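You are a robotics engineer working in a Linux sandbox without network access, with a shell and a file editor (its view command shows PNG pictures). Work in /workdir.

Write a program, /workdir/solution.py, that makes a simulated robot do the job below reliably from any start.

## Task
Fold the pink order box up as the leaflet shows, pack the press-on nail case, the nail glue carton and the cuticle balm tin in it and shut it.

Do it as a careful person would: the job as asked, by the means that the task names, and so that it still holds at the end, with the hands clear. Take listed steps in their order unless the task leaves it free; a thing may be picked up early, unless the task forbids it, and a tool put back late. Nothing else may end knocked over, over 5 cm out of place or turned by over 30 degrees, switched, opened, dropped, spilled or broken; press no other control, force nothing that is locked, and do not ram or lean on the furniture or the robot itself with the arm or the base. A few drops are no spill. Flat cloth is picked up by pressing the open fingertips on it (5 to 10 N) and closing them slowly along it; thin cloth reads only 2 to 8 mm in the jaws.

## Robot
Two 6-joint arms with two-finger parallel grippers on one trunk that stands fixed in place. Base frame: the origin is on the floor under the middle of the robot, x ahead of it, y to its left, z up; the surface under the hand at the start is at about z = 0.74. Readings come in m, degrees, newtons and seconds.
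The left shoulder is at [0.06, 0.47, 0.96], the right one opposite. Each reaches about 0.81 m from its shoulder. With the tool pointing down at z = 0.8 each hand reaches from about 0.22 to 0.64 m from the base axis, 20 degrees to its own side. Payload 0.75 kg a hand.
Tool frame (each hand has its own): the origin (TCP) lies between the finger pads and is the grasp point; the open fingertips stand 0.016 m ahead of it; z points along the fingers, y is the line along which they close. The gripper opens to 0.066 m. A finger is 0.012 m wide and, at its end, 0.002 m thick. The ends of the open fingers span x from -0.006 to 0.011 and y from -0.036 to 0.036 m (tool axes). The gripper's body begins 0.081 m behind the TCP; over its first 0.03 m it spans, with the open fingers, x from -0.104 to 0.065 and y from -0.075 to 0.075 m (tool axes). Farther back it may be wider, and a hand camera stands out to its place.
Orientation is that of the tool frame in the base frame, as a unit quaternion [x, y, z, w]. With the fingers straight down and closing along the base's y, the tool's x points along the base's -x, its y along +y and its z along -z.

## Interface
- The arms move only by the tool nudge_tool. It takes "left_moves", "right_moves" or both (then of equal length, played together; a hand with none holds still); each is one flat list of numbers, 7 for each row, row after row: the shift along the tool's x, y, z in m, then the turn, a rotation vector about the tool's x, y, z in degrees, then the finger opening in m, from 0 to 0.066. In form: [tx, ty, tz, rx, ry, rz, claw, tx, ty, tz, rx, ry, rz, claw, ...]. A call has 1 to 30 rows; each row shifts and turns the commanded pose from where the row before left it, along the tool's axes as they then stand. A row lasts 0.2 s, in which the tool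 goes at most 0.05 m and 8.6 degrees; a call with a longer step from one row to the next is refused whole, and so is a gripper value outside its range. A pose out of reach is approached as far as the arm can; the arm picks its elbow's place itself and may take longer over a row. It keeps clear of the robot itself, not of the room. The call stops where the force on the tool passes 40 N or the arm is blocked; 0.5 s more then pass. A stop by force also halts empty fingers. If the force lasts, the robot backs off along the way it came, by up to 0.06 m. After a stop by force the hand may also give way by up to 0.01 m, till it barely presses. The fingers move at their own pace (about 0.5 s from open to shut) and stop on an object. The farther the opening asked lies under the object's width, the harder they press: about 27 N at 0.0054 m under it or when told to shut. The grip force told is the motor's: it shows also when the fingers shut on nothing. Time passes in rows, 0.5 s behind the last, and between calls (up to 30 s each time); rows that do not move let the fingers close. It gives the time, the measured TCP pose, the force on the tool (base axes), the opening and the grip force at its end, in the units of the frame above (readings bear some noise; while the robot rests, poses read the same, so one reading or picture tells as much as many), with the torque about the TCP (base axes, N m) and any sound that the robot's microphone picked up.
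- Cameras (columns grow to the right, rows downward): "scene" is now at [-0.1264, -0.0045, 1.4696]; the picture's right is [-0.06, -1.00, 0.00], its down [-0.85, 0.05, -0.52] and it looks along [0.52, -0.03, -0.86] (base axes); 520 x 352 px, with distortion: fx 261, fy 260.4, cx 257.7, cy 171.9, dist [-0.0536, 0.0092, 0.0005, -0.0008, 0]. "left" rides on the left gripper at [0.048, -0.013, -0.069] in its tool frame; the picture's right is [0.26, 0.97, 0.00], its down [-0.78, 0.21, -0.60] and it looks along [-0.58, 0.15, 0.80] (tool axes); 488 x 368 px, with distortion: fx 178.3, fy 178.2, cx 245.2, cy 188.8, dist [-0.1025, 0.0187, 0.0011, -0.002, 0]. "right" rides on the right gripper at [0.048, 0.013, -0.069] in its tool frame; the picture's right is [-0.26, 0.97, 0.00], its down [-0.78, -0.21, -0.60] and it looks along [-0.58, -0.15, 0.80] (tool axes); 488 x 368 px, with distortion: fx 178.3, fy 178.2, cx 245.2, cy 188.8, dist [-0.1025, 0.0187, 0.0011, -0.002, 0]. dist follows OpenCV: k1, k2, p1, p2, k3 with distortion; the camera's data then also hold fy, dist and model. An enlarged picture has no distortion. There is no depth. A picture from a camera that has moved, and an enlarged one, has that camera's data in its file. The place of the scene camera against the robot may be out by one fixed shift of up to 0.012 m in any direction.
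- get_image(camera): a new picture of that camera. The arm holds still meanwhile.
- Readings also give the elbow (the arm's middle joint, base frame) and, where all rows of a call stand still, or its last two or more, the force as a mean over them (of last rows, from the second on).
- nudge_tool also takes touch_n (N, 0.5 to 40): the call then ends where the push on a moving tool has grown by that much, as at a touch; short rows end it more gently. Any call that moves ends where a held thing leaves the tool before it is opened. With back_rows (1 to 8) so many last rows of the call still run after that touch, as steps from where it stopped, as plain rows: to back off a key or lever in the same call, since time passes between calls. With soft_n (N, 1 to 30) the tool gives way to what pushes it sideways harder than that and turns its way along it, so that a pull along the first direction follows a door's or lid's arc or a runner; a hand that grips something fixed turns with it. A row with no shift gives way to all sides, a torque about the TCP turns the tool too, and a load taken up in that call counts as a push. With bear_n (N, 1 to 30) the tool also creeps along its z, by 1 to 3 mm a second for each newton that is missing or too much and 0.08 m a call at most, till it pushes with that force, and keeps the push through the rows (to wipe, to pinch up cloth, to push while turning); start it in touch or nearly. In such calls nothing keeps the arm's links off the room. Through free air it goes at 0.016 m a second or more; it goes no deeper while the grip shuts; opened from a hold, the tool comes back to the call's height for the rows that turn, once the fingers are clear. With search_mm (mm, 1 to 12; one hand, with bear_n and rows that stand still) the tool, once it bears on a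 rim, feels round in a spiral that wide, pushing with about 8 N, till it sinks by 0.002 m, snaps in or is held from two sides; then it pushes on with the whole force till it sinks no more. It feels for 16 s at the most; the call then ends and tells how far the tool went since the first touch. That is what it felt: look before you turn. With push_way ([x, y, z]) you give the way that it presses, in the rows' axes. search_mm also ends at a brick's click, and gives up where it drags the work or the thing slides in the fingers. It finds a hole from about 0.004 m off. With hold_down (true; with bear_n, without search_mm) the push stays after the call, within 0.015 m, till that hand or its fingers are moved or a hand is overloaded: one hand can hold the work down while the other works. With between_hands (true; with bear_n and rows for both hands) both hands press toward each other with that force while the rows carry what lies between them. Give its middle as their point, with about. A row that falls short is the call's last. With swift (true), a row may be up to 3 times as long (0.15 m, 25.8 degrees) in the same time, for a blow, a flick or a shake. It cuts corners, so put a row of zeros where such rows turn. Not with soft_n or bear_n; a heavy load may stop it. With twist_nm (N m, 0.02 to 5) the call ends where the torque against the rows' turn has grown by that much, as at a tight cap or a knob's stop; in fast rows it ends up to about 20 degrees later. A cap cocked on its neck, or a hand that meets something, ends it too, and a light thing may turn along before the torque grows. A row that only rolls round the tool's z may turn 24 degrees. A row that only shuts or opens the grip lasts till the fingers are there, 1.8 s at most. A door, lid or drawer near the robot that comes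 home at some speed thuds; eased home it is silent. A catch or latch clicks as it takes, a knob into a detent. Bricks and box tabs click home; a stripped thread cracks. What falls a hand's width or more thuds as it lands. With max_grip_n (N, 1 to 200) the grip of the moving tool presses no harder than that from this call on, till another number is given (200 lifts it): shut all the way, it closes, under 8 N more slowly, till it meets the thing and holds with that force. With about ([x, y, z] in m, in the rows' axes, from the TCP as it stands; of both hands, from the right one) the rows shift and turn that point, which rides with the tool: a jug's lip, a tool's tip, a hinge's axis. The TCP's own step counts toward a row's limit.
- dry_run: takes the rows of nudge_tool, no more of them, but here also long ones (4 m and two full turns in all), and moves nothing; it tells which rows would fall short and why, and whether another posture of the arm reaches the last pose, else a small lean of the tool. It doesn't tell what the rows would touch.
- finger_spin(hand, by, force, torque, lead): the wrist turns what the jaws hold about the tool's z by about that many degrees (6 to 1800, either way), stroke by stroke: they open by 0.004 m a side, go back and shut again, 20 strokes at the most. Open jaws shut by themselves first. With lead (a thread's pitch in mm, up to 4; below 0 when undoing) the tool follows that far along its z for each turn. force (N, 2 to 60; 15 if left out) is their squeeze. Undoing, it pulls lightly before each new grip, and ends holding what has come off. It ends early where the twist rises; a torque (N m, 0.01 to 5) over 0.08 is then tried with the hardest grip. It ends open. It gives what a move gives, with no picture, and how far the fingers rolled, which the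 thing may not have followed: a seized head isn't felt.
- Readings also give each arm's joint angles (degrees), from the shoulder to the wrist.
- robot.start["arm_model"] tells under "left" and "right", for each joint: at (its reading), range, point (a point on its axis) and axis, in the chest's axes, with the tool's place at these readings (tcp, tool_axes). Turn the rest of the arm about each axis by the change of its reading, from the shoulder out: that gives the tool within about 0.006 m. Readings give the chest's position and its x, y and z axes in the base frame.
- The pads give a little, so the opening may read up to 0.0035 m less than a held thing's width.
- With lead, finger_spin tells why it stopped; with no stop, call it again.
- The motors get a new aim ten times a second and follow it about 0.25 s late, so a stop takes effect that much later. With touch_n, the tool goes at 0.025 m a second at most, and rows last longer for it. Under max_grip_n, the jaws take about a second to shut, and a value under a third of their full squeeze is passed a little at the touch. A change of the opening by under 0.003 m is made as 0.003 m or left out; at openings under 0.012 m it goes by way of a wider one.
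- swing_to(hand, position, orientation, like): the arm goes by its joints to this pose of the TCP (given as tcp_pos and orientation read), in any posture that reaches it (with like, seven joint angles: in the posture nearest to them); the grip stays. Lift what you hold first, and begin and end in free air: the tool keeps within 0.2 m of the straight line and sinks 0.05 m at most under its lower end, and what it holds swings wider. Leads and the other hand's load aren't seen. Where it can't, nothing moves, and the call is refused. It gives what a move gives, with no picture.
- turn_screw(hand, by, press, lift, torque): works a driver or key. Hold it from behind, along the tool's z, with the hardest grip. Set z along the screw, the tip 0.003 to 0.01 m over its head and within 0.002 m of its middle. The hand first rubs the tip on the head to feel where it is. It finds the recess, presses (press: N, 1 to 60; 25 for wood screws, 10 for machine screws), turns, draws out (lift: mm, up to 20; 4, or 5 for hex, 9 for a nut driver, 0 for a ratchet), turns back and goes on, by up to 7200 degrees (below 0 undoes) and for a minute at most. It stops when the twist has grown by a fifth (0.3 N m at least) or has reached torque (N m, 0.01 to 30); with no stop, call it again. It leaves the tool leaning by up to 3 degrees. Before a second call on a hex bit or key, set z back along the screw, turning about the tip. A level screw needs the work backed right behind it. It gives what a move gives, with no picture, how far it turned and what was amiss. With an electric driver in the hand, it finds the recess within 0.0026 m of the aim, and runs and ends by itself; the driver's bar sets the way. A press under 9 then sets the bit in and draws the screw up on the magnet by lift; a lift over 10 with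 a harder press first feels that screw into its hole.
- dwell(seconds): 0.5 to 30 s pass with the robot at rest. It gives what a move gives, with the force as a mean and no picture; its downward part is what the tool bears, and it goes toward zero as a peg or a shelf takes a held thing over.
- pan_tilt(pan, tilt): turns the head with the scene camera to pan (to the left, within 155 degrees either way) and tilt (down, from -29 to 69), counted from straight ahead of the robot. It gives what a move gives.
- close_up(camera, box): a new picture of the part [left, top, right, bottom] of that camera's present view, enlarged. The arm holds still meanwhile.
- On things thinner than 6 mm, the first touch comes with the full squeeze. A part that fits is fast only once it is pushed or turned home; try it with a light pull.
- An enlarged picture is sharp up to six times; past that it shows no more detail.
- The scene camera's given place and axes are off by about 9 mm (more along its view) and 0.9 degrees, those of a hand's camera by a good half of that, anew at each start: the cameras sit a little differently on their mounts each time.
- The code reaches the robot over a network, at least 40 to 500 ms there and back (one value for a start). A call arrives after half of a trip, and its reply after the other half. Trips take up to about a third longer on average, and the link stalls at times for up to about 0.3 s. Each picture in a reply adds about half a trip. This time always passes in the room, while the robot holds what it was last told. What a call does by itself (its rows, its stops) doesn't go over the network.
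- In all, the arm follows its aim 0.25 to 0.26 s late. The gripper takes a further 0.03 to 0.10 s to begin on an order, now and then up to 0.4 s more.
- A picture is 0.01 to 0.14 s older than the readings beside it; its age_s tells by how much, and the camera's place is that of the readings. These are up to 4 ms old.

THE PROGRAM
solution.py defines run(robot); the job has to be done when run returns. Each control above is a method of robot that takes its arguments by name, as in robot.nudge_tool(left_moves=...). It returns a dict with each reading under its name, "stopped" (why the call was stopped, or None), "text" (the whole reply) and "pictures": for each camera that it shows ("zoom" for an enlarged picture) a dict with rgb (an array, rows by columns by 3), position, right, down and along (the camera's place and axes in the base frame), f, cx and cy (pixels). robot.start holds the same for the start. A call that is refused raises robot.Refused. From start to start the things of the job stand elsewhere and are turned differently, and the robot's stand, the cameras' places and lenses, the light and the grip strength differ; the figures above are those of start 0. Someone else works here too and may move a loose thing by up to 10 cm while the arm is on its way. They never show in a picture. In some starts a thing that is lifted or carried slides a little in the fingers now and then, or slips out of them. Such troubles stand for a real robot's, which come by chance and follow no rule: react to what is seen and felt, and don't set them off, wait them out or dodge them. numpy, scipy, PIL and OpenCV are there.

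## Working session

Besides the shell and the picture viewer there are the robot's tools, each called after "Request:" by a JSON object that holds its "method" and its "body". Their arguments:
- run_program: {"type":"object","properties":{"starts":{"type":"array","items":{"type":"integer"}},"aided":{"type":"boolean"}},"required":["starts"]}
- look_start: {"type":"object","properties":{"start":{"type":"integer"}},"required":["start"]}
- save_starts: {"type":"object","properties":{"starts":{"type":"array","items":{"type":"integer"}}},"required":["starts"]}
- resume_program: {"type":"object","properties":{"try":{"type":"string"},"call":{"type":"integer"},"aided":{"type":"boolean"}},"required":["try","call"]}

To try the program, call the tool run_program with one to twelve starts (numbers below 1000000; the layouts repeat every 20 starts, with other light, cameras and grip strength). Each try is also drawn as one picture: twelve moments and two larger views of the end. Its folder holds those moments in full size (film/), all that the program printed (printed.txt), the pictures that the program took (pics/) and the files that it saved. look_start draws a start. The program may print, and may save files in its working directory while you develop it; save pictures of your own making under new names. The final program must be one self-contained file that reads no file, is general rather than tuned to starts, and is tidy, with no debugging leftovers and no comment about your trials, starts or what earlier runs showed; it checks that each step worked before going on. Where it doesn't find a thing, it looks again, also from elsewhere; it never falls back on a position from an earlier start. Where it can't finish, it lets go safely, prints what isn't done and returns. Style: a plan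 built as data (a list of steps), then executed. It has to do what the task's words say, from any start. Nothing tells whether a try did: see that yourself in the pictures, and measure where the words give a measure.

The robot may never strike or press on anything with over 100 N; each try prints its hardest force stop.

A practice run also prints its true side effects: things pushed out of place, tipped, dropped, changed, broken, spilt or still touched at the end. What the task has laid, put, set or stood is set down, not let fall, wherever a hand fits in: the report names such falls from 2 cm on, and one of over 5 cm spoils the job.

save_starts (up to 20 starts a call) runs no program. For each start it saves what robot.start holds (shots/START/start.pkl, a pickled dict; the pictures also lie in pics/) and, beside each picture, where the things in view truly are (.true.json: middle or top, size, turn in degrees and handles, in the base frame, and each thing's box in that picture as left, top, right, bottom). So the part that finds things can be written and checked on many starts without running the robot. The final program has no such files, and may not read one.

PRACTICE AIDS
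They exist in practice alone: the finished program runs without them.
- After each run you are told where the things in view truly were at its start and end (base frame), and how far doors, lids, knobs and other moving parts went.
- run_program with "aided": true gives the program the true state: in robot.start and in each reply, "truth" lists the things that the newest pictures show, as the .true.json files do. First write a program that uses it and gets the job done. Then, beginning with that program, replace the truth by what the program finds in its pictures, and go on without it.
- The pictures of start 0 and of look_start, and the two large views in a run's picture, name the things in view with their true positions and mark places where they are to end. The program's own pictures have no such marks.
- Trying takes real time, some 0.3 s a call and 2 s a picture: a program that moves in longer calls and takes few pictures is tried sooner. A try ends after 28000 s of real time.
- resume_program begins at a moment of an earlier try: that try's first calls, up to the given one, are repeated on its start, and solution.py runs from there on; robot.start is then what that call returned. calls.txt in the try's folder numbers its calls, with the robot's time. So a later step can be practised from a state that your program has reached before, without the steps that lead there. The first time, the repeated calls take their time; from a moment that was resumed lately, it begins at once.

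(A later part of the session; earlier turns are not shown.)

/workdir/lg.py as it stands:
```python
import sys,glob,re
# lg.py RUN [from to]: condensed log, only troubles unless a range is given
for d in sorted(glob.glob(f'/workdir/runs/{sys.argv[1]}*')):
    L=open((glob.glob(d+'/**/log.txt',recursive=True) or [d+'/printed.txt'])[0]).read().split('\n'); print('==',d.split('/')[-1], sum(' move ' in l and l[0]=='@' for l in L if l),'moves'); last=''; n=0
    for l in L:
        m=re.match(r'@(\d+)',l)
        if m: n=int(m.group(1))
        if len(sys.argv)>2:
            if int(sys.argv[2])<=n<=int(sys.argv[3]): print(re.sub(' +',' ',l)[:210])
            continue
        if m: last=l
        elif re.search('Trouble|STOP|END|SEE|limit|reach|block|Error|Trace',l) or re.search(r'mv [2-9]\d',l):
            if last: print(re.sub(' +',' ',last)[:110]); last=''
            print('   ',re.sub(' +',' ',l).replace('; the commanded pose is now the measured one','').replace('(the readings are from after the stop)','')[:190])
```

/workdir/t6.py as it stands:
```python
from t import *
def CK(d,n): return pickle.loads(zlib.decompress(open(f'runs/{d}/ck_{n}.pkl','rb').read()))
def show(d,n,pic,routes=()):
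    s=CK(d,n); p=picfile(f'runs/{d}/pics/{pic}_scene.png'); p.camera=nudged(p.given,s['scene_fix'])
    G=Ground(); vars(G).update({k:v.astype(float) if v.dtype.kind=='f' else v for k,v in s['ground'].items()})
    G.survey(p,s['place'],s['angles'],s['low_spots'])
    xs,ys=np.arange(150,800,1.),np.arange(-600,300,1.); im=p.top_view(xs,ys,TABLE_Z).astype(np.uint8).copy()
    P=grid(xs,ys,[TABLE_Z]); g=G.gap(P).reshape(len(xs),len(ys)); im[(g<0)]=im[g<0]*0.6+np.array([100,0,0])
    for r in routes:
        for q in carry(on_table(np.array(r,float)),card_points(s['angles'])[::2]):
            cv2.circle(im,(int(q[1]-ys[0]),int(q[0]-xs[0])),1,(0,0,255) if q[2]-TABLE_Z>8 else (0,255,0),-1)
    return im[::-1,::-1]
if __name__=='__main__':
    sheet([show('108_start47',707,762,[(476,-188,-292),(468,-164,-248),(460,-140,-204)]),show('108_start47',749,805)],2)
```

```bash
cd /workdir && cat src/70_planning.py src/80_job.py src/90_plan.py
```

```text
# ---------------------------------------------------------------- planning

Choice = namedtuple("Choice", "margin worker holder style flip hold")
Transfer = namedtuple("Transfer", "arm flip grip route")
NO_CHOICE = Choice(-99.0, None, None, None, None, None)
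ENOUGH = 16.0


def reach_margin(arm, tools, spin=True):
    """How far (a degree counting as 2 mm) the arm stays from its limits along each row of tool poses."""
    q = arm.joints_for(tools)
    jump = np.abs(np.diff(q, axis=-2)).max((-1, -2), initial=0)
    return 2 * arm.slack(q, spin).min(-1) - 99 * (jump > 130)


def spot_of(hold):
    return hold and tuple(np.round(hold.frame[:2, 3] / 10))


class Options:
    """The styles of a task and the holds that go with them, rated for any place of the box.

    A margin is the least room, in millimetres, that is left to anything that must not be met."""

    def __init__(self, task):
        self.task, self.job = task, task.job
        ways = {style: task.way(*style) for style in task.styles}
        self.variants = [(style, flip) for style in task.styles for flip in (0, 1)]
        self.tools = np.array([[w.frame @ FLIPS[flip] for w in ways[style]] for style, flip in self.variants])
        self.openings = [w.opening for w in ways[task.styles[0]]]
        self.pushes = np.array([w.push for w in ways[task.styles[0]]])
        shapes = [raised_points({**task.angles, **w.angles}) for w in ways[task.styles[0]]]
        gaps = [hand_gap(self.tools[:, k], shape) - 3 + task.allowance for k, shape in enumerate(shapes)]
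        if task.among_walls:
            gaps += [10 + 2 * hand_gap(self.tools[:, k], shape, self.openings[k]) for k, shape in enumerate(shapes)]
        self.fetches = np.array([[w.frame @ FLIPS[flip] for w in task.fetch(*style)] for style, flip in self.variants])
        self.fit = {arm: np.min([*gaps, self.credit(arm)], 0) for arm in self.job.rig.arms.values()}
        for arm in self.fit if self.fetches.size else ():
            self.fit[arm] = np.min([self.fit[arm], reach_margin(arm, self.fetches), self.job.ground.hand_room(self.fetches).min(1)], 0)
        swept = np.unique(np.round(np.vstack(shapes + [raised_points(task.angles)]) / 8), axis=0) * 8
        self.outline = np.vstack([edge_points(task.angles), swept[::5]])
        self.costs = np.array([0.15 * abs(style[0]) for style, _ in self.variants])
        if task.holds is not None:
            self.rate_holds(np.vstack(shapes), raised_points(task.angles), raised_points({**task.angles, **task.outcome}))

    def credit(self, arm):
        """A bound on the margins of styles that have failed, so that others are sought, if need be with the box elsewhere."""
        return np.interp([self.job.attempts[self.task.name, arm.name, style[0]] for style, _ in self.variants], [0, 1, 2, 4], [99, 10, 6, 1])

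    def fetch_room(self, box):
        if not self.fetches.size:
            return 99.0
        opening = self.task.fetch(*self.task.styles[0])[0].opening
        return 14 + 2 * hand_gap(self.fetches, carry(box, raised_points(self.task.angles)), opening).min(1)

    def rate_holds(self, during, before, after):
        """Keep the holds that stay clear of the card, and find how far each is from the working hand."""
        holds = self.task.holds @ FLIPS[0]
        if holds[0, 0, 2, 3] > WALL:
            during, before, after = (points[points[:, 2] > WALL + 5] for points in (during, before, after))
        during = during[np.unique(np.round(during / 10), axis=0, return_index=True)[1]]
        clear = np.minimum(hand_gap(holds, during, 0), hand_gap(raised(holds, 35), np.vstack([before, after]), 0))
        clear = np.minimum(4 + 1.5 * clear, carry(holds, BODY_CORNERS)[..., 2].min(-1) - 10)
        keep = clear.max(1) > min(8, clear.max() - 4)
        self.holds, self.pairs = holds[keep], []
        for tools in self.tools:
            points = np.vstack([carry(T, np.vstack([BODY_CORNERS, hand_points(opening)[::7]])) for T, opening in zip(tools, self.openings)])
            self.pairs.append(np.minimum(hand_gap(self.holds, points, 0) - 12, clear[keep]) + self.task.allowance)
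        self.pairs = np.array(self.pairs)
        levers = self.tools[:, None, :, :3, 3] - carry(self.holds[:, 0], [TIP])
        twists = np.abs(np.cross(levers, self.pushes)[..., 2]).max(-1)
        tried = [self.job.attempts[self.task.name, spot_of(self.task_hold((k, 0)))] for k in range(len(self.holds))]
        self.hold_costs = (0.015 * twists + 2 * np.array(tried))[..., None] + 8 * (1 + self.holds[..., 2, 2])

    def work_margins(self, arm, boxes):
        """For each frame of the box and each variant."""
        tools = boxes[:, None, None] @ self.tools
        margins = np.minimum(reach_margin(arm, tools), self.fit[arm])
        live = margins > -5
        tips = np.array([[TIP + side * (opening / 2 + 3) * Y for side in (-1, 1)] for opening in self.openings])
        tips = np.einsum("mnij,nkj->mnki", tools[live][..., :3, :3], tips) + tools[live][..., None, :3, 3]
        room = np.minimum(self.job.ground.hand_room(tools[live]), self.job.ground.gap(tips).min(-1) + 8)
        margins[live] = np.minimum(margins[live], room.min(-1))
        return margins

    def rough_margins(self, boxes):
        """For each frame of the box about the best margin, and no less."""
        best = np.full(len(boxes), -99.0)
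        for worker, holder in itertools.permutations(self.job.rig.arms.values()):
            margins = self.work_margins(worker, boxes)
            live = margins.max(1) > -5
            if self.task.holds is not None and live.any():
                reach = reach_margin(holder, (boxes[live, None] @ self.holds[:, 0])[:, :, None], spin=False)
                margins[live] = np.minimum(margins[live], np.stack([np.minimum(reach, pair).max(1) for pair in self.pairs.max(2)], 1))
            best = np.maximum(best, margins.max(1))
        return best

    def choose(self, place):
        """The best hand, style and hold while the box is at that place."""
        box, ground, ranked = on_table(place), self.job.ground, []
        room = np.minimum(8 + ground.box_room(box, self.outline[self.outline[:, 2] > 8]), self.fetch_room(box))
        for worker, holder in itertools.permutations(self.job.rig.arms.values()):
            work = np.minimum(self.work_margins(worker, box[None])[0], room)
            costs = self.costs + [2 * self.job.attempts[self.task.name, worker.name, variant] for variant in self.variants]
            if self.task.holds is None:
                ranked += [(min(margin, ENOUGH) + 0.05 * margin - cost, Choice(margin, worker, None, *variant, None))
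                           for margin, cost, variant in zip(work, costs, self.variants)]
                continue
            holds = box @ self.holds
            hold = np.minimum(reach_margin(holder, np.stack([holds, raised(holds, 60)], 2)), ground.hand_room(holds))
            parts = np.broadcast_arrays(work[:, None, None], hold, self.pairs)
            least = np.min(parts, 0)
            merit = np.minimum(least, ENOUGH) + 0.04 * np.minimum(parts, 40).sum(0) - costs[:, None, None] - self.hold_costs
            for k in np.argsort(-merit, axis=None)[:40:2]:
                v, *h = np.unravel_index(k, merit.shape)
                apart = self.arms_apart(worker, box @ self.tools[v], holder, holds[tuple(h)])
                margin = min(least.flat[k], apart - 8 + self.task.allowance)
                ranked.append((merit.flat[k] - min(least.flat[k], ENOUGH) + min(margin, ENOUGH),
                               Choice(margin, worker, holder, *self.variants[v], self.task_hold(h))))
        return max(ranked, key=lambda entry: entry[0])[1]

    def task_hold(self, index):
        return Waypoint(self.holds[tuple(index)] @ inverse(FLIPS[0]), 0.0)

    def arms_apart(self, worker, tools, holder, hold):
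        """The least distance between the two arms, forearms included."""
        work_arm, hold_arm = worker.forearm(tools).reshape(-1, 3), holder.forearm(hold)
        hold_hand = carry(hold, hand_points(0))
        gaps = [hand_gap(T, hold_hand, opening) for T, opening in zip(tools, self.openings)]
        gaps += [hand_gap(hold, carry(T, hand_points(opening)), 0) for T, opening in zip(tools, self.openings)]
        return min(*gaps, hand_gap(tools, hold_arm).min() - 30, hand_gap(hold, work_arm) - 30,
                   np.linalg.norm(work_arm[:, None] - hold_arm, axis=-1).min() - 70)


def box_grips(angles):
    """Waypoints at which a hand can move the box: pinches on its walls or, while it has none, presses on its floor."""
    walls = [(side + " side", (s * (SIDE_X + 24), y), 90 + 90 * s) for side, s in SIDES.items() for y in (0, -35, 35)]
    walls += [("front", (x, -WALL_Y - 24, CARD / 2 + 3.4), 90) for x in (0, -40, 40) if angles["top"] > 70]
    grips = [pinch(angles, name, point, heading + pitch, 34.0) for pitch in (0, 12, -12, 24, -24)
             for name, point, heading in walls if angles[name] > 65]
    return grips or [Waypoint(pose([0, y, CARD + 5 * abs(sin(pitch))], jaws(heading, 0, pitch)), OPEN, -12 * UP)
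                     for pitch in (0, 12, -12) for y in (0, 30, -30) for heading in range(0, 180, 45)]


def clear_routes(job, goal, stations, distance):
    """Ways to slide the box to the goal, straight or by way of one of the stations, the best first.

    They keep that distance from other things or more, except where the box sets out and arrives."""
    def leg(first, last):
        return first[..., None, :] + steps(0, 1, 0.05)[:, None] * (last - first)[..., None, :]

    goal, stations = (np.concatenate([p[..., :2], job.place[2] + wrap(p[..., 2:] - job.place[2])], -1) for p in (goal, stations))
    detour = np.linalg.norm((stations - job.place) * [1, 1, 2], axis=1) + np.linalg.norm((stations - goal) * [1, 1, 2], axis=1)
    vias = np.vstack([(job.place + goal) / 2, stations[np.argsort(detour)[:900:5]]])
    routes = np.concatenate([leg(job.place, vias), leg(vias, goal)[:, 1:]], 1)
    gaps = job.ground.box_gaps(on_table(routes), edge_points(job.angles))
    travel = np.linalg.norm(np.diff(routes, axis=1, prepend=routes[:, :1]) * [1, 1, 2], axis=-1).cumsum(1)
    possible = np.minimum(gaps[..., :1] + 0.12 * travel, gaps[..., -1:] + 0.12 * (travel[:, -1:] - travel))
    order = np.argsort(travel[:, -1] + 25 * np.max(np.minimum(possible, 14) - gaps, (0, 2), initial=0))
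    return routes[order[np.all(gaps >= np.minimum(possible - 5, distance), (0, 2))[order]], ::4]


def plan_transfer(job, goal, stations, distance):
    """The hand, grip and route by which to slide the box to the goal; None if there are none."""
    grips = box_grips(job.angles)
    tools = np.array([grip.frame for grip in grips])[:, None] @ FLIPS
    costs = 25 * (1 + tools[..., 2, 2]) + 0.02 * np.min(np.abs(tools[..., :2, 3]), -1)
    for route in clear_routes(job, goal, stations, distance)[:30:6]:
        ways = np.concatenate([job.box @ raised(tools, 55)[:, :, None], on_table(route) @ tools[:, :, None]], 2)
        clear = np.minimum(job.ground.hand_room(ways).min(-1), hand_gap(tools, raised_points(job.angles)))
        margins = {arm: np.minimum(reach_margin(arm, ways), clear) for arm in job.rig.arms.values()}
        arm = max(margins, key=lambda arm: np.max(np.minimum(margins[arm], ENOUGH) - costs))
        k, flip = np.unravel_index(np.argmax(np.minimum(margins[arm], ENOUGH) - costs), costs.shape)
        if margins[arm][k, flip] > 3:
            return Transfer(arm, flip, grips[k], route)
    return None


def better_station(job, options, least):
    """The transfer to the place that best suits the tasks, if one of them gets more than the least margin there."""
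    turns = np.arange(-180, 180, 8) if not box_grips(job.angles)[0].push.any() else [0]
    stations = job.place + grid(np.arange(-160, 161, 16), np.arange(-560, 561, 16), turns)
    stations = stations[(stations[:, 0] > 260) & (stations[:, 0] < 520) & (np.abs(stations[:, 1]) < 400)]
    room = np.concatenate([job.ground.box_room(on_table(part), options[0].outline) for part in np.array_split(stations, 20)])
    stations, room = stations[room > 2], room[room > 2]
    if not len(stations):
        return None
    tall = carry(on_table(stations), raised_points(job.angles)[::4])
    waiting = np.reshape([found.place for found in job.found.values() if not job.contains(found.place)], (-1, 3))
    shade = np.minimum(tall[..., None, 2] - TABLE_Z, 100) - np.linalg.norm(tall[..., None, :2] - waiting[:, :2], axis=-1)
    travel = 0.012 * np.linalg.norm((stations - job.place) * [1, 1, 2], axis=1) - 0.4 * np.minimum(room, 14)
    travel += 0.1 * shade.max((1, 2), initial=0)

    def merit(margins):
        margins = np.interp(margins, [-2, 10, 25], [-2, 10, 14])
        return 0.5 * (margins.max(0) + margins.mean(0))

    rough = np.hstack([[option.rough_margins(on_table(part)) for option in options]
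                       for part in np.array_split(stations, 1 + len(stations) // 400)])
    bounds, rated = merit(rough) - travel, []
    for k in np.argsort(-bounds)[:50]:
        if len(rated) >= 8 and bounds[k] < max(rated)[0]:
            break
        margins = np.array([option.choose(stations[k]).margin for option in options])
        if margins.max() > least:
            rated.append((merit(margins) - travel[k], k))
    transfers = (plan_transfer(job, stations[k], stations, distance) for distance in (9, 3) for _, k in sorted(rated, reverse=True))
    return next(filter(None, transfers), None)
# ---------------------------------------------------------------- the job

PARK = {"left": pose([300, 400, 1010], aim(0, 0)), "right": pose([290, -400, 1020], aim(0, 0))}


class Job:
    """What is known of the box and the things around it, and the means to look, to move and to do a task."""

    def __init__(self, robot):
        self.robot, self.rig, self.ground = robot, Rig(robot), Ground()
        self.place, self.angles = None, dict.fromkeys(CREASES, 0.0)
        self.scene_fix, self.overview = np.zeros(6), None
        self.found, self.low_spots = {}, []
        self.overfolded, self.attempts, self.finished, self.busy = {}, Counter(), set(), []

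    @property
    def box(self):
        return on_table(self.place)

    def contains(self, place):
        return np.all(np.abs(carry(inverse(self.box), np.r_[place[:2], 0])[:2]) < [SIDE_X, WALL_Y])

    def overfold(self, name, usual, wanted, most):
        """How far to bend a crease so that it springs back to the wanted angle."""
        if name not in self.overfolded or self.angles[name] < 60:
            return usual
        return min(most, self.overfolded[name] + (wanted - self.angles[name]) / 0.62)

    # ---- looking

    def scene(self, points=None):
        """A picture of the whole scene, or of the part around the points."""
        if points is None:
            reply = self.robot.get_image(camera="scene")
        else:
            uv, size = self.overview.project(points)[0], self.overview.size
            half = np.clip(np.max((np.ptp(uv, axis=0) + 22) / size), 1 / 6, 1) * size / 2
< truncated lines 246-264 >
...on_table(place), np.vstack([points, card_points(guess)])))], place, guess).run(chains, trust)

        def best(*fits):
            return max(fits, key=lambda fit: fit.support)

        fit = fit_near(self.place, angles)
        if fit.support < 0.6 and otherwise:
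            fit = best(fit, fit_near(self.place, otherwise))
        if fit.support < 0.6:
            wide = BoxFit([self.scene()], self.place, angles).run(chains, trust, lost=True)
            fit = best(fit, fit_near(wide.place, angles))
        if fit.support < 0.45:
            if hidden:
                return 0.0
            raise Trouble("the box was not found again")
        sought = {name for chain in chains for name in chain}
        self.place = fit.place
        self.angles = {name: new if name in sought or abs(new - angles[name]) > 8 else angles[name] for name, new in fit.angles.items()}
        return np.linalg.norm(carry(self.box, points) - carry(before, points), axis=1).max()

    def locate(self, article, hidden=False):
        """Find an article where it was last seen, or else in the box, or else anywhere on the table."""
        def look(place, reach):
            return self.scene(carry(on_table(place), grid([-reach, reach], [-reach, reach], [10])))

        def near(place):
            picture = look(place, 75)
            floor = CARD if self.contains(place) else BOARD_HEIGHT * stands_on_board(picture, place, self.ground.tint)
            found = match_article(picture, article, place, 24, floor, 1.0, panel_corners(self.place, self.angles)[1:])
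            return found if article.depth or found.score < 0.3 else face_article(picture, article, found)

        found = near(self.found[article.name].place) if article.name in self.found else Found(None, 0, 0)
        for area in [self.place, *SEARCH_AREAS][:2 if hidden else None]:
            if found.score < 0.55:
                rough = match_article(look(np.r_[area[:2], 0], 200), article, area, 170, BOARD_HEIGHT, 3.0)
                found = max(found, near(rough.place) if rough.score > 0.2 else found, key=lambda found: found.score)
        if found.score >= (0.45 if hidden else 0.3):
            self.found[article.name] = found
        elif not hidden:
            raise Trouble(f"the {article.name} was not found")
        return found

    def survey(self):
        self.overview = self.scene()
        for article in ARTICLES:
            found = self.locate(article, hidden=True)
            if found.score > 0.45 and not self.contains(found.place):
                self.low_spots.append(found.place[:2])
        self.ground.survey(self.overview, self.place, self.angles, self.low_spots)

    def find_blank(self):
        for pan, tilt in ((0, 56), (35, 52), (-35, 52), (0, 40), (0, 56)):
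            self.robot.pan_tilt(pan=pan, tilt=tilt)
            self.place, share = find_flat_blank(self.scene())
            if share > 0.5:
                return self.survey()
        raise Trouble("the flat box was not found")

    def calibrate(self):
        """Find the blank and show it to both hands from several sides; tells whether all views agree."""
        for arm in self.rig.arms.values():
            self.park(arm)
        self.find_blank()
        scene, views = self.scene(carry(self.box, RIM_POINTS)), []
        rim = sight_rim(scene, self.place)
        for arm in self.rig.arms.values():
            lens = Picture(self.robot.start["pictures"][arm.name])
            for k, T in enumerate(survey_poses(arm, lens, self.box, self.ground)):
                self.hop(arm, T, (OPEN, 45.0)[k % 2])
                self.rig.dwell(1)
                picture = self.hand_picture(arm)
                views.append(HandView(arm, arm.q, arm.gap, picture, sight_rim(picture, self.place)))
            self.park(arm)
        views = [view for view in views if len(view.rim.points) > 25]
        if len(rim.points) < 60 or min(sum(view.arm is arm for view in views) for arm in self.rig.arms.values()) < 3:
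            return False
        self.place, self.scene_fix, worst = calibrate(list(self.rig.arms.values()), self.place, scene, rim, views)
        self.low_spots = []
        self.survey()
        return worst < 0.7 and self.observe() < 4

    # ---- moving

    def hop(self, arm, T, opening, load=()):
        """Through free air to a tool pose, in an arc that keeps clear of the box, the other arm and all else."""
        other = next(other for other in self.rig.arms.values() if other is not arm)
        card = np.zeros((0, 3)) if self.place is None else carry(self.box, card_points(self.angles))
        first, last, shares = arm.goal + arm.offset, arm.ik(T), steps(0, 1, 1 / 16)[:, None]
        home = arm.ik(PARK[arm.name]) - (first + last) / 2

        def arc(lift, retreat):
            detour = retreat * home * [1, 1, 1, 0, 0, 0] + lift * np.array([0, -1, 0, 0, 1, 0])
            return np.array([arm.fk(q) for q in first + shares * (last - first) + np.minimum(1, 2 - np.abs(4 * shares - 2)) * detour])

        def merit(bulge):
            tools = arc(*bulge)[1:-1]
            ends = carry(tools, np.vstack([[TIP - 35 * Y, TIP + 35 * Y], *load]))
            gaps = [hand_gap(tools, card, max(opening, arm.gap)), self.ground.hand_room(tools), self.ground.gap(ends).min(1),
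                    np.linalg.norm(ends[:, :, None] - card[::2], axis=-1).min((1, 2), initial=99), ends[..., 2].min(1) - TABLE_Z - 20,
                    hand_gap(tools, carry(other.target, hand_points(other.gap)), OPEN) - 15,
                    hand_gap(tools, other.forearm(other.target)) - 30, 30 + 5 * arm.slack(arm.joints_for(tools))]
            gaps = np.minimum(np.min(gaps, 0), 28)
            return gaps.min() + 0.5 * gaps.mean() - 0.25 * bulge[0] - 5 * bulge[1]

        tools = arc(*max(itertools.product((0, 4, 8, 14, 22), (0, 0.4, 0.8)), key=merit))
        self.rig.play({arm: self.rig.track(arm, [(T, opening, NONE) for T in tools[4::4]], 220, by_joints=True)}, rest=2)

    def park(self, arm):
        self.insist("going home", self.hop, arm, PARK[arm.name], OPEN)
        self.rig.anchor(arm, PARK[arm.name])
        self.busy = [other for other in self.busy if other is not arm]

    def let_go(self, arm):
        T, opening = arm.tool, 0.0 if arm.gap < 0.8 else min(OPEN, arm.gap + 16)
        self.rig.play({arm: self.rig.track(arm, [(T, arm.opening, NONE), (T, opening, NONE)], 60)}, rest=3, max_grip_n=200)
        ways = [raised(T @ pose(-back * UP), up) for back, up in ((25, 45), (0, 60), (45, 0))]
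        way = max(ways, key=lambda T: min(0, arm.slack(arm.joints_for(T)), self.ground.hand_room(T)))
        self.rig.play({arm: self.rig.track(arm, [(way, opening, NONE)], 60)})

    def unhook(self, arm):
        """Lift shut fingers off the front wall. A tip that has caught there takes the box along, and is twisted free."""
        def move(*tools):
            self.rig.play({arm: self.rig.track(arm, [(tool, 0.0, NONE) for tool in tools], 60)}, rest=2)

        T, outlines = arm.tool, panel_corners(self.place, self.angles)
        if arm.gap > 0.8 or np.linalg.norm(carry(inverse(self.box) @ T, TIP)[1:] - FRONT_TOP) > 14:
            return
        for twist in (20, -20, 30, -30, 0):
            before = self.scene(np.vstack(outlines))
            self.attempt("lifting off", move, T, raised(T, 35))
            if before.shift_to(self.scene(np.vstack(outlines)), outlines) < 2:
                return
            self.attempt("twisting free", move, raised(T, 3), about(carry(T, TIP), T[:3, 2], twist) @ raised(T, 3), raised(T, 3))
        raise Trouble("a finger is caught in the front wall")

    def withdraw(self):
        """Let go of everything and bring the hands home, the last one in first."""
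        for arm in self.busy[::-1]:
            self.unhook(arm)
            self.insist("letting go", self.let_go, arm)
            self.park(arm)

    @staticmethod
    def attempt(name, action, *arguments):
        try:
            action(*arguments)
        except Trouble as trouble:
            print(f"Trouble with {name}: {trouble}.")
            return False
        return True

    def insist(self, name, action, *arguments):
        return any(self.attempt(name, action, *arguments) for _ in range(3))

    def arrive(self, hand, waypoint):
        """Come to a waypoint above the box, and see that the box is still where it was."""
        self.busy.append(hand.arm)
        hand.hop(waypoint)
        if self.observe(hidden=True) > 8:
            raise Trouble("the box has been moved")

    def transfer(self, transfer):
        hand, grip = Hand(self, transfer.arm, transfer.flip), transfer.grip
        self.arrive(hand, aside(grip, 55 * UP))
        hand.go(aside(grip, 10 * UP), settle=True)
        hand.go(grip, speed=30, rest=1)
        if not grip.push.any():
            hand.take(0.8, 12)
            grip = aside(grip, 2 * UP, opening=0.0)
        hand.go(grip, *(grip._replace(frame=inverse(self.box) @ box @ grip.frame) for box in on_table(transfer.route[1:])), rest=1)
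        self.place = transfer.route[-1]
        hand.go(aside(transfer.grip, NONE, opening=grip.opening), settle=not grip.push.any())
        self.rig.grip(hand.arm, transfer.grip.opening)
        hand.go(aside(transfer.grip, 55 * UP))
        self.park(hand.arm)

    def perform(self, task, choice):
        hand, way = Hand(self, choice.worker, choice.flip, choice.holder, task.hold_share), task.way(*choice.style)
        if choice.holder:
            holder = Hand(self, choice.holder)
            self.arrive(holder, aside(choice.hold, 60 * UP))
            holder.go(aside(choice.hold, 8 * UP), speed=100, settle=True)
            holder.hold(choice.hold, task.hold_force)
        self.arrive(hand, task.entry(*choice.style))
        task.perform(hand, *choice.style)
        hand.go(way[-1], speed=90)
        self.angles.update(task.outcome)
        self.park(hand.arm)
        if choice.holder:
            holder.go(choice.hold)
            self.unhook(holder.arm)
            holder.go(aside(choice.hold, 60 * UP), speed=90)
            self.park(holder.arm)

    def advance(self, tasks):
        """Do the first task that can be done here; move the box beforehand where the hands would have too little room."""
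        options = [Options(task) for task in tasks]
        for wanted in (7, 2, 0, None):
            choices = [option.choose(self.place) for option in options]
            task, choice = max(zip(tasks, choices), key=lambda pair: min(pair[1].margin, 7))
            if wanted is None or choice.margin >= wanted:
                break
            self.survey()
            transfer = better_station(self, options, max(choice.margin + 3, 0))
            if not transfer:
                break
            self.attempt("moving the box", self.transfer, transfer)
            self.withdraw()
            self.observe()
        if choice.margin < -2:
            raise Trouble(f"there is no place where the hands could work on the {task.name}")
        smooth = self.attempt("the " + task.name, self.perform, task, choice)
        self.withdraw()
        (self.finished.add if smooth else self.finished.discard)(task.name)
        self.observe(task.chains, 4.0 * smooth, otherwise=task.angles if smooth else {**task.angles, **task.outcome})
        if all(abs(self.angles[name] - angle) < 20 for name, angle in task.felt.items()):
            self.angles.update(task.felt)
        self.attempts.update([task.name, (task.name, spot_of(choice.hold))])
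        self.attempts.update((task.name, choice.worker.name, manner) for manner in (choice.style[0], (choice.style, choice.flip)))

    def complete(self, step):
        for _ in range(step.rounds):
            tasks = step.tasks(self)
            if not tasks:
                return
            self.advance(tasks)
        if step.tasks(self):
            raise Trouble("too many attempts failed")
# ---------------------------------------------------------------- the plan

def sides_left(job):
    return [(RaiseSide if job.angles[side + " side"] > 8 else LiftSide)(job, side) for side in SIDES if job.angles[side + " side"] < 85]


def ears_left(job):
    return [TurnEar(job, side, end) for end in ("back", "front") for side in SIDES if abs(job.angles[f"{side} {end} ear"] - 90.5) > 7]


def front_left(job):
    if job.angles["front"] > 80 and job.angles["top"] + job.angles["inner"] > 160 and (job.rig.clicks or job.attempts["inner wall"] > 3):
        return []
    if job.attempts["front wall"] and job.angles["top"] + job.angles["inner"] > 42:
        return [BuildFront("inner wall", job)]
    return [LiftFront("front edge", job) if on_panel(job.angles, "inner", 0, INNER_EDGE_Y, 0)[2] < 9 else RaiseFront("front wall", job)]


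def lid_left(job):
    if job.angles["back"] + job.angles["lid"] > 34:
        return [StandLid("back wall", job)] if job.angles["back"] < job.angles["lid"] + 8 else []
    return [LiftLid("lid's edge", job) if on_panel(job.angles, "flap", 0, EDGE_Y, 0)[2] < 9 else RaiseLid("open lid", job)]


def wings_left(job):
    return [TurnWing(job, side) for side in SIDES if abs(job.angles[side + " wing"] - 92) > 8]


def flap_left(job, task=BendFlap):
    return [] if 45 < job.angles["flap"] < 68 and job.angles["lid"] < 29 else [task("flap", job)]


def articles_left(job):
    """The first article that has not been set down in its place."""
    for article in ARTICLES:
        spot = carry(inverse(job.box), np.r_[job.locate(article).place[:2], 0])
        if np.linalg.norm(spot[:2] - article.slot[:2]) > 11 or (article.name not in job.finished and job.attempts[article.name] < 3):
            return [Pack(job, article)]
    return []


def shutting_left(job):
    turn = job.angles["back"] + job.angles["lid"]
    if turn > 160:
        return [] if turn > 176 or (turn > 172 and job.attempts["lid ajar"] > 2) else [PressLid("lid ajar", job)]
    return flap_left(job, BendFlapAgain) or [ShutLid("lid", job)]


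Step = namedtuple("Step", "goal tasks rounds")
PLAN = [Step("stand both sides up", sides_left, 20),
        Step("turn the four ears in", ears_left, 10),
        Step("raise the front wall and lock the inner wall", front_left, 18),
        Step("raise the back wall and the lid", lid_left, 12),
        Step("fold the lid's wings in", wings_left, 6),
        Step("fold the lid's flap in", flap_left, 4),
        Step("pack the three articles", articles_left, 10),
        Step("shut the lid", shutting_left, 9)]


def run(robot):
    job, left = Job(robot), list(PLAN)
    try:
        if not any(job.calibrate() for _ in range(3)):
            raise Trouble("the arms could not be calibrated")
        while left:
            job.complete(left[0])
            print(f"Done: {left.pop(0).goal}.")
    except (Trouble, robot.Refused) as trouble:
        job.attempt("bringing the hands home", job.withdraw)
        print(f"Stopped: {trouble}. Not done: {'; '.join(step.goal for step in left)}.")
```

```bash
cd /workdir && cat src/58_articles.py src/60_hands.py && sed -n 1,136p src/10_geometry.py
```

```text
# ---------------------------------------------------------------- the articles

ARTICLE_HEIGHT, BOARD_HEIGHT = 17.0, 8.0
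Article = namedtuple("Article", "name length width hue least mark depth slot entry")
Found = namedtuple("Found", "place floor score")

# hue weighs red, green and blue; mark is the outline of what has that hue, depth how far down that reaches.
# An article is lowered at its entry, where it has most room, and then moved to its slot, clear of wings and flap.
ARTICLES = [
    Article("press-on nail case", 80, 45, (1, -1, 0), 0.97, grid([-32, 32], [-8, 8]), 0.0, (-31, 2, 90), (-31, 2, 90)),
    Article("nail glue carton", 70, 26, (-1, 0.5, 0.5), 0.5, grid([-35, 35], [-13, 13]), ARTICLE_HEIGHT, (30, 21, 0), (36, 21, 0)),
    Article("cuticle balm tin", 42, 42, (0.3, 0.7, -1), 0.62, [21 * rot_z(a)[:2, 0] for a in range(0, 360, 20)], ARTICLE_HEIGHT,
            (30, -19, 90), (30, -25, 90))]
TIN = ARTICLES[-1]
SEARCH_AREAS = [(x, y, 0) for y in (20, -300, 340) for x in (450, 740)]


def disc(radius):
    return cv2.getStructuringElement(cv2.MORPH_ELLIPSE, (2 * int(radius) + 1,) * 2)


def match_article(picture, article, middle, reach, floor, step, walls=()):
    """The best place for the article within reach of the middle, if it stood that far above the table.

    The walls may hide a part of it."""
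    top, half = TABLE_Z + floor + ARTICLE_HEIGHT, int(68 / step)
    scale, around = picture.pixels_per_mm(np.r_[middle[:2], top]), np.arange(-half - int(reach / step), half + int(reach / step) + 1) * step
    blurred = cv2.GaussianBlur(picture.rgb.astype(np.float32), (0, 0), 0.6 * scale)
    hue = cv2.morphologyEx(blurred @ np.array(article.hue, np.float32) / np.maximum(blurred.mean(2), 35), cv2.MORPH_CLOSE, disc(1 + 3 * scale))
    hue, hidden = (picture.top_view(middle[0] + around, middle[1] + around, top, layer) for layer in (hue, picture.cover(walls)))
    votes, eye = np.clip((hue - article.least) / 0.15, -1, 1), picture.camera[:3, 3]
    foot = (eye[:2] - middle[:2]) * article.depth / (eye[2] - top)
    best = Found(None, floor, 0.0)
    for yaw in np.arange(0, 180, 2 * step) if article.length > article.width else [0]:
        corners = np.array(article.mark) @ rot_z(yaw)[:2, :2].T
        outline = np.round((np.vstack([corners, corners + foot])[:, ::-1] / step + half) * 16).astype(np.int32)
        shape = cv2.fillConvexPoly(np.zeros((2 * half + 1,) * 2, np.float32), cv2.convexHull(outline), 1.0, shift=4)
        inside, outside = (cv2.matchTemplate(layer, part / part.sum(), cv2.TM_CCORR) for layer, part in
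                           ((np.maximum(votes, hidden - 1), shape), (votes, cv2.dilate(shape, disc(7 / step)) - shape)))
        score = (inside - outside) / 2
        i, j = np.unravel_index(score.argmax(), score.shape)
        if score[i, j] > best.score:
            best = Found(np.array([middle[0] + around[i + half], middle[1] + around[j + half], yaw]), floor, float(score[i, j]))
    return best


def face_article(picture, article, found):
    """The place of an article whose print was found, from the edges of its top."""
    half = np.array([article.length, article.width, 0]) / 2
    out = np.repeat([X, -X, Y, -Y], 9, 0)
    points = out * half + np.cross(UP, out) * half * np.tile(np.linspace(-0.8, 0.8, 9), 4)[:, None]
    points[:, 2] = found.floor + ARTICLE_HEIGHT
    nearby = on_table(found.place) @ on_table(grid(steps(-5, 5, 1), steps(-12, 12, 1), steps(-4, 4, 1)))
    nearby[:, 2, 3] = TABLE_Z
    green = picture.rgb[..., 1].astype(np.float32)
    contrast = picture.at_points(green, carry(nearby, points - 1.5 * out)) - picture.at_points(green, carry(nearby, points + 1.5 * out))
    best = nearby[np.clip(contrast, -30, 60).sum(1).argmax()]
    return found._replace(place=np.r_[best[:2, 3], heading_of(best[:, 0])])


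def stands_on_board(picture, place, table_tint):
    """The board is bluer than the table."""
    ring = carry(on_table(place), [52 * rot_z(a)[:, 0] for a in range(0, 360, 10)])
    red, _, blue = picture.at_points(picture.rgb.astype(np.float32), ring[None])[0].T + 1
    return np.mean(np.log(blue / red) > table_tint[1] - table_tint[0] + 0.2) > 0.4
# ---------------------------------------------------------------- a hand at work

# A waypoint's frame lies between the ends of the fingers and is given in the box's axes, as is its push.
# angles holds the creases that are bent meanwhile. A hand can take each frame in two ways, half a turn apart.
Waypoint = namedtuple("Waypoint", "frame opening push angles", defaults=(NONE, {}))
FLIPS = np.array([pose(-TIP), pose(R=rot_z(180)) @ pose(-TIP)])


def jaws(heading, roll=0.0, pitch=0.0):
    """Fingers down, closing along the heading; roll lifts the front finger, which is the one on the heading's side."""
    return rot_z(heading) @ rot_y(-roll) @ rot_x(pitch) @ np.array([[0, 1, 0], [1, 0, 0], [0, 0, -1.0]])


def by_rear_finger(point, R, opening, push=NONE, angles=None):
    """The waypoint that puts the lowest corner of the rear fingertip at the point."""
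    corner = [-np.clip(100 * R[2, 0], -5, 5), -opening / 2 - 0.6, 0]
    return Waypoint(pose(point - R @ corner, R), opening, push, angles or {})


def pinch(angles, name, point, heading, opening=0.0, back=0.0):
    """A pinch on a panel. The point and the way the fingers point are given as on the flat blank."""
    fingers = rot_z(heading)[:, 0]
    frame = pose(np.r_[point, CARD / 2][:3] - back * fingers, np.stack([np.cross(UP, fingers), UP, fingers], 1))
    return Waypoint(panel_poses(angles)[name] @ frame, opening, NONE, angles)


def aside(waypoint, shift, **changes):
    """The waypoint shifted, with no push."""
    return waypoint._replace(frame=pose(shift) @ waypoint.frame, **{"push": NONE, **changes})


class Hand:
    """An arm at work on the box. The arm that holds the box meanwhile takes up a share of its sideways push."""

    def __init__(self, job, arm, flip=0, holder=None, share=0.0):
        self.job, self.rig, self.arm, self.flip, self.holder, self.share = job, job.rig, arm, flip, holder, share

    def tool(self, waypoint):
        return self.job.box @ waypoint.frame @ FLIPS[self.flip]

    @property
    def rear_tip(self):
        return carry(inverse(self.job.box) @ self.arm.tool @ inverse(FLIPS[self.flip]), -self.arm.gap / 2 * Y)

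    def miss(self, waypoint):
        """From the rear fingertip to where it should be."""
        return carry(waypoint.frame, -waypoint.opening / 2 * Y) - self.rear_tip

    def hop(self, waypoint, load=()):
        self.job.hop(self.arm, self.tool(waypoint), waypoint.opening, load)

    def go(self, *waypoints, speed=60.0, rest=0, settle=False):
        axes, holder = self.job.box[:3, :3], self.holder
        track = self.rig.track(self.arm, [(self.tool(w), w.opening, axes @ w.push) for w in waypoints], speed)
        tracks = {self.arm: track}
        if holder:
            tracks[holder] = [(holder.goal, 0.0, np.r_[-self.share * push[:2], holder.push[2]]) for _, _, push in track]
        self.rig.play(tracks, rest)
        if settle:
            self.rig.settle(self.arm)

    def hold(self, waypoint, force):
        """Press down there, but not so that the force as it is read comes near the robot's limit."""
        self.go(waypoint._replace(push=-force * UP), speed=30, rest=3)
        if self.arm.load > 26:
            self.go(waypoint._replace(push=-max(force + 26 - self.arm.load, force / 2) * UP), speed=30)

    def follow(self, waypoints, most=12.0):
        """Along the waypoints against a load: the push is raised until the fingertip keeps up."""
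        extra = 0.0
        self.go(waypoints[0], speed=30, rest=1)
        for before, waypoint in zip(waypoints, waypoints[1:]):
            way = unit(self.miss(waypoint) - self.miss(before))
            for _ in range(4):
                self.go(waypoint._replace(push=waypoint.push + extra * way), speed=30)
                miss = self.miss(waypoint)
                if np.linalg.norm(miss) > 20:
                    raise Trouble(f"the {self.arm.name} finger slipped or stuck")
                extra = np.clip(extra + 0.7 * (miss @ way) / self.arm.give(self.job.box[:3, :3] @ way), -4, most)
                if miss @ way < (1 if waypoint is waypoints[-1] else 4):
                    break

    def lift(self, at, top, step, squeeze):
        """Raise an edge by friction along the waypoints at(angle, squeeze); tells whether it is still on the finger.

        The aim stays just ahead of the fingertip, and the force on the jaws shows how hard the edge is really pressed."""
        angles = steps(0, top, 1)
        heights = [self.miss(at(angle, 0))[2] + self.rear_tip[2] for angle in angles]
        angle, press, extra = 0.0, squeeze, 0.0
        for count in range(10 + int(2 * top / step)):
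            felt = 2 * self.arm.squeeze
            if angle > top - 2 or (felt < 0.7 and count > 1):
                return felt > 2
            press = np.clip(press + 0.5 * (squeeze - felt), 0, squeeze + 4)
            ahead = at(min(angle + step * np.interp(count, [0, 2], [0, 1]), top), press)
            way = unit(self.miss(at(angle + step, 0)) - self.miss(at(angle, 0)))
            self.go(ahead._replace(push=ahead.push + extra * way), speed=30)
            extra = np.clip(extra + 0.6 * (self.miss(ahead) @ way) / self.arm.give(self.job.box[:3, :3] @ way), -4, 14)
            angle = np.interp(self.rear_tip[2], heights, angles)
        raise Trouble(f"the {self.arm.name} finger stuck")

    def take(self, thinnest, thickest, force=200):
        """Shut the fingers on something of about that thickness."""
        if not thinnest < self.rig.grip(self.arm, 0, max_grip_n=force) < thickest:
            raise Trouble(f"the {self.arm.name} hand closed to {self.arm.gap:.1f} mm")

    def keep(self, thinnest):
        if self.arm.gap < thinnest:
            raise Trouble(f"it slipped out of the {self.arm.name} hand")
"""Folds the pink order box as its leaflet shows, packs the three articles and shuts it.

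The flat blank first serves to calibrate arms and cameras. Then the steps of PLAN, at the end of this file, are
taken in their order. Each step tells from the measured state of the box which tasks are left. For a task one hand
holds the box down and the other works on it; the box is moved first where they could not reach.

Lengths are in millimetres, angles in degrees and forces in newtons; only the calls to the robot use metres.
The box's axes: x to its right, y from the front wall to the lid, z up from the table.
"""
import itertools
import re
from collections import Counter, namedtuple
from functools import cached_property

import cv2
import numpy as np
from scipy.optimize import least_squares
from scipy.spatial.transform import Rotation

TABLE_Z = 740.0
PLATE_X, PLATE_TOP = 180.0, 836.0
OPEN = 66.0
SIDES = {"left": -1, "right": 1}
X, Y, UP = np.eye(3)
NONE = np.zeros(3)


class Trouble(Exception):
    """Something could not be done as planned."""


# ---------------------------------------------------------------- geometry

def cos(a):
    return np.cos(np.radians(a))


def sin(a):
    return np.sin(np.radians(a))


def rot_x(a):
    return np.array([[1, 0, 0], [0, cos(a), -sin(a)], [0, sin(a), cos(a)]])


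def rot_y(a):
    return np.array([[cos(a), 0, sin(a)], [0, 1, 0], [-sin(a), 0, cos(a)]])


def rot_z(a):
    return np.array([[cos(a), -sin(a), 0], [sin(a), cos(a), 0], [0, 0, 1]])


def rot_vec(v):
    return cv2.Rodrigues(np.radians(np.asarray(v, float)))[0]


def turn_of(R):
    return Rotation.from_matrix(R).as_rotvec(degrees=True)


def aim(heading, lean, spin=0.0):
    """Fingers down but for a lean toward the heading; at spin 0 the jaws close level."""
    return rot_z(heading) @ rot_y(180 - lean) @ rot_z(spin)


def heading_of(v):
    return np.degrees(np.arctan2(v[1], v[0]))


def wrap(a):
    return (a + 180.0) % 360.0 - 180.0


def unit(v):
    return v / (np.linalg.norm(v, axis=-1, keepdims=True) + 1e-9)


def dot(a, b):
    return np.sum(a * b, -1)


def pose(p=NONE, R=np.eye(3)):
    T = np.eye(4)
    T[:3, :3], T[:3, 3] = R, p
    return T


def inverse(T):
    return np.linalg.inv(T)


def carry(T, points):
    """The points as moved by T, or by each of an array of motions."""
    shift = T[:3, 3] if T.ndim == 2 else T[..., None, :3, 3]
    return np.asarray(points, T.dtype) @ np.swapaxes(T[..., :3, :3], -1, -2) + shift


def nudged(T, x):
    """T shifted by x[:3] and turned by x[3:], both in its own axes."""
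    return T @ pose(x[:3], rot_vec(x[3:6]))


def raised(T, height):
    return pose(height * UP) @ T


def blend(A, B, t):
    return pose(A[:3, 3] * (1 - t) + B[:3, 3] * t, A[:3, :3] @ rot_vec(t * turn_of(A[:3, :3].T @ B[:3, :3])))


def about(point, axis, angle):
    """The turn about a line by an angle, or by each of an array of angles."""
    K = np.zeros((4, 4))
    K[:3, :3] = np.cross(np.eye(3), axis)
    K[:3, 3] = -K[:3, :3] @ point
    angle = np.asarray(angle, float)[..., None, None]
    return np.eye(4) + sin(angle) * K + (1 - cos(angle)) * (K @ K)


def on_table(place):
    """The frame of a thing that lies at (x, y, yaw), or of each of an array of places."""
    place = np.asarray(place, float)
    T = about(NONE, UP, place[..., 2])
    T[..., :2, 3], T[..., 2, 3] = place[..., :2], TABLE_Z
    return T


def grid(*axes):
    """All combinations of the values, one in each row."""
    return np.stack(np.meshgrid(*axes, indexing="ij"), -1).reshape(-1, len(axes)).astype(float)


def steps(first, last, step):
    """From first to last in even steps of about that size."""
    return np.linspace(first, last, int(np.ceil(abs(last - first) / step)) + 1)
```

```bash
cd /workdir && cat t8.py; cat t21.py; python3 lg.py 130 2>/dev/null | tail -30; ls; ls runs 2>/dev/null | tail
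```

```text
from t6 import *
class R: Refused=KeyError
def job_of(d,n):
    s=CK(d,n); r=R(); r.start=pickle.load(open('shots/0/start.pkl','rb')); job=Job(r)
    for k,v in s.pop('arms').items(): vars(job.rig.arms[k]).update(v)
    vars(job.ground).update({k: v.astype(float) if v.dtype.kind=='f' else v for k,v in s.pop('ground').items()})
    s.pop('overview'); job.found={k:Found(*v) for k,v in s.pop('found').items()}; job.rig.clicks=s.pop('clicks'); vars(job).update(s); return job
if __name__=='__main__':
  for d,n in (('108_start46',414),('108_start48',398)):
    job=job_of(d,n); c=Options(TurnEar(job,'left','front')).choose(job.place); T=job.box@c.hold.frame@FLIPS[0]
    print(c.margin,c.hold.frame[:3,3],T[:3,3],T[:3,2]*10,T[:3,0]*10,plate_gap(carry(T,BODY_CORNERS)),plate_gap(carry(T,BODY_POINTS)).min(),plate_gap(c.holder.forearm(T)),c.holder.joints_for(T))
    T2=c.holder.fk(c.holder.joints_for(T)); print(plate_gap(carry(T2,BODY_CORNERS)))
from t8 import *
import glob,re
for d in sorted(glob.glob('runs/112_*')+glob.glob('runs/122_*')+glob.glob('runs/128_*')+glob.glob('runs/130_*')):
    ns=sorted(int(re.search(r'ck_(\d+)',f).group(1)) for f in glob.glob(d+'/ck_*.pkl')); last={}; out=[]
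    for n in ns:
        s=CK(d[5:],n)
        for k,v in s['found'].items():
            p=np.array(v[0]); inb=np.all(np.abs(carry(inverse(on_table(s['place'])),np.r_[p[:2],0])[:2])<[81,66])
            if k in last and not inb and np.linalg.norm(p[:2]-last[k][:2])>8: out.append('%s %s by %s fl %.0f'%(k.split()[-1],last[k].round().astype(int),np.r_[p[:2]-last[k][:2],wrap(2*(p[2]-last[k][2]))/2].round().astype(int),v[1]))
            if not inb: last[k]=p
    if out: print(d[5:],'; '.join(out))
@823 t1952 nail glue carton: R(-30, 0, 0)1 m17 cpu 0
    Trouble with the nail glue carton: it has been moved.
@904 t2110 lid: R(-16, 25)0 m17 hold [-31. -60. 53.] lean 57 cpu 1
    END 949 pics 154 t 2221.8
== 130_start87 7 moves
@203 t456 right side's edge: R(24,)0 m10 hold [-35. 0. 3.] lean 39 cpu 0
    Trouble with the right side's edge: the right finger stuck.
@947 t2242 nail glue carton: R(-22, 0, 0)0 m18 cpu 0
    Trouble with the nail glue carton: the right hand closed to 0.0 mm.
@1046 t2418 lid: R(-16, 25)0 m17 hold [-31. -60. 53.] lean 57 cpu 1
    END 1088 pics 170 t 2530.1
== 130_start88 4 moves
@911 t2110 cuticle balm tin: L(12, 30, 180)1 m22 cpu 0
    Trouble with the cuticle balm tin: it slipped out of the left hand.
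@968 t2214 lid: R(-8, 25)1 m10 hold [-31. -60. 52.] lean 51 cpu 1
    END 1015 pics 142 t 2333.2
== 130_start89 7 moves
@837 t1876 nail glue carton: R(-30, 0, 0)1 m17 cpu 0
    Trouble with the nail glue carton: it has been moved.
@932 t2057 lid: R(-8, 25)1 m10 hold [-31. -60. 52.] lean 51 cpu 1
    END 977 pics 154 t 2172.2
== 130_start90 4 moves
@893 t2206 lid: R(16, -25)0 m13 hold [ 32. -60. 52.] lean 51 cpu 1
    END 938 pics 137 t 2325.8
== 130_start91 4 moves
@834 t1893 press-on nail case: R(-30, 0, 0)0 m5 cpu 4
    Trouble with the press-on nail case: it has been moved.
@849 t1925 press-on nail case: R(-30, 0, 180)0 m-1 cpu 4
    Trouble with the press-on nail case: something is in the way.
    STOPPED there is no place where the hands could work on the press-on nail case step 6 call 873
an1.py
an2.py
an3.py
an4.py
an5.py
an6.py
build.py
carve.py
dbg.py
dev
dg.py
e.py
e1.py
e_front.py
ed.py
fin.py
geo.py
ld.py
lg.py
maps.py
mk.py
mont.py
o1.txt
o2.txt
pics
pnp.pkl
q.py
q2.py
rect.py
runs
shots
sl.sh
solution.py
src
start0
t.py
t1.py
t10.py
t11.py
t12.py
t13.py
t14.py
t15.py
t16.py
t17.py
t18.py
t19.py
t2.py
t20.py
t21.py
t3.py
t4.py
t5.py
t6.py
t7.py
t8.py
t9.py
tb.pkl
tb.py
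top.py
tops.py
tp.py
util.py
v
x1.py
x10.py
x11.py
x12.py
x13.py
x2.py
x3.py
x4.py
x5.py
x6.py
x7.py
x8.py
x9.py
xf.py
xw.py
128_start83
128_start84
128_start85
129_start82
130_start86
130_start87
130_start88
130_start89
130_start90
130_start91
```

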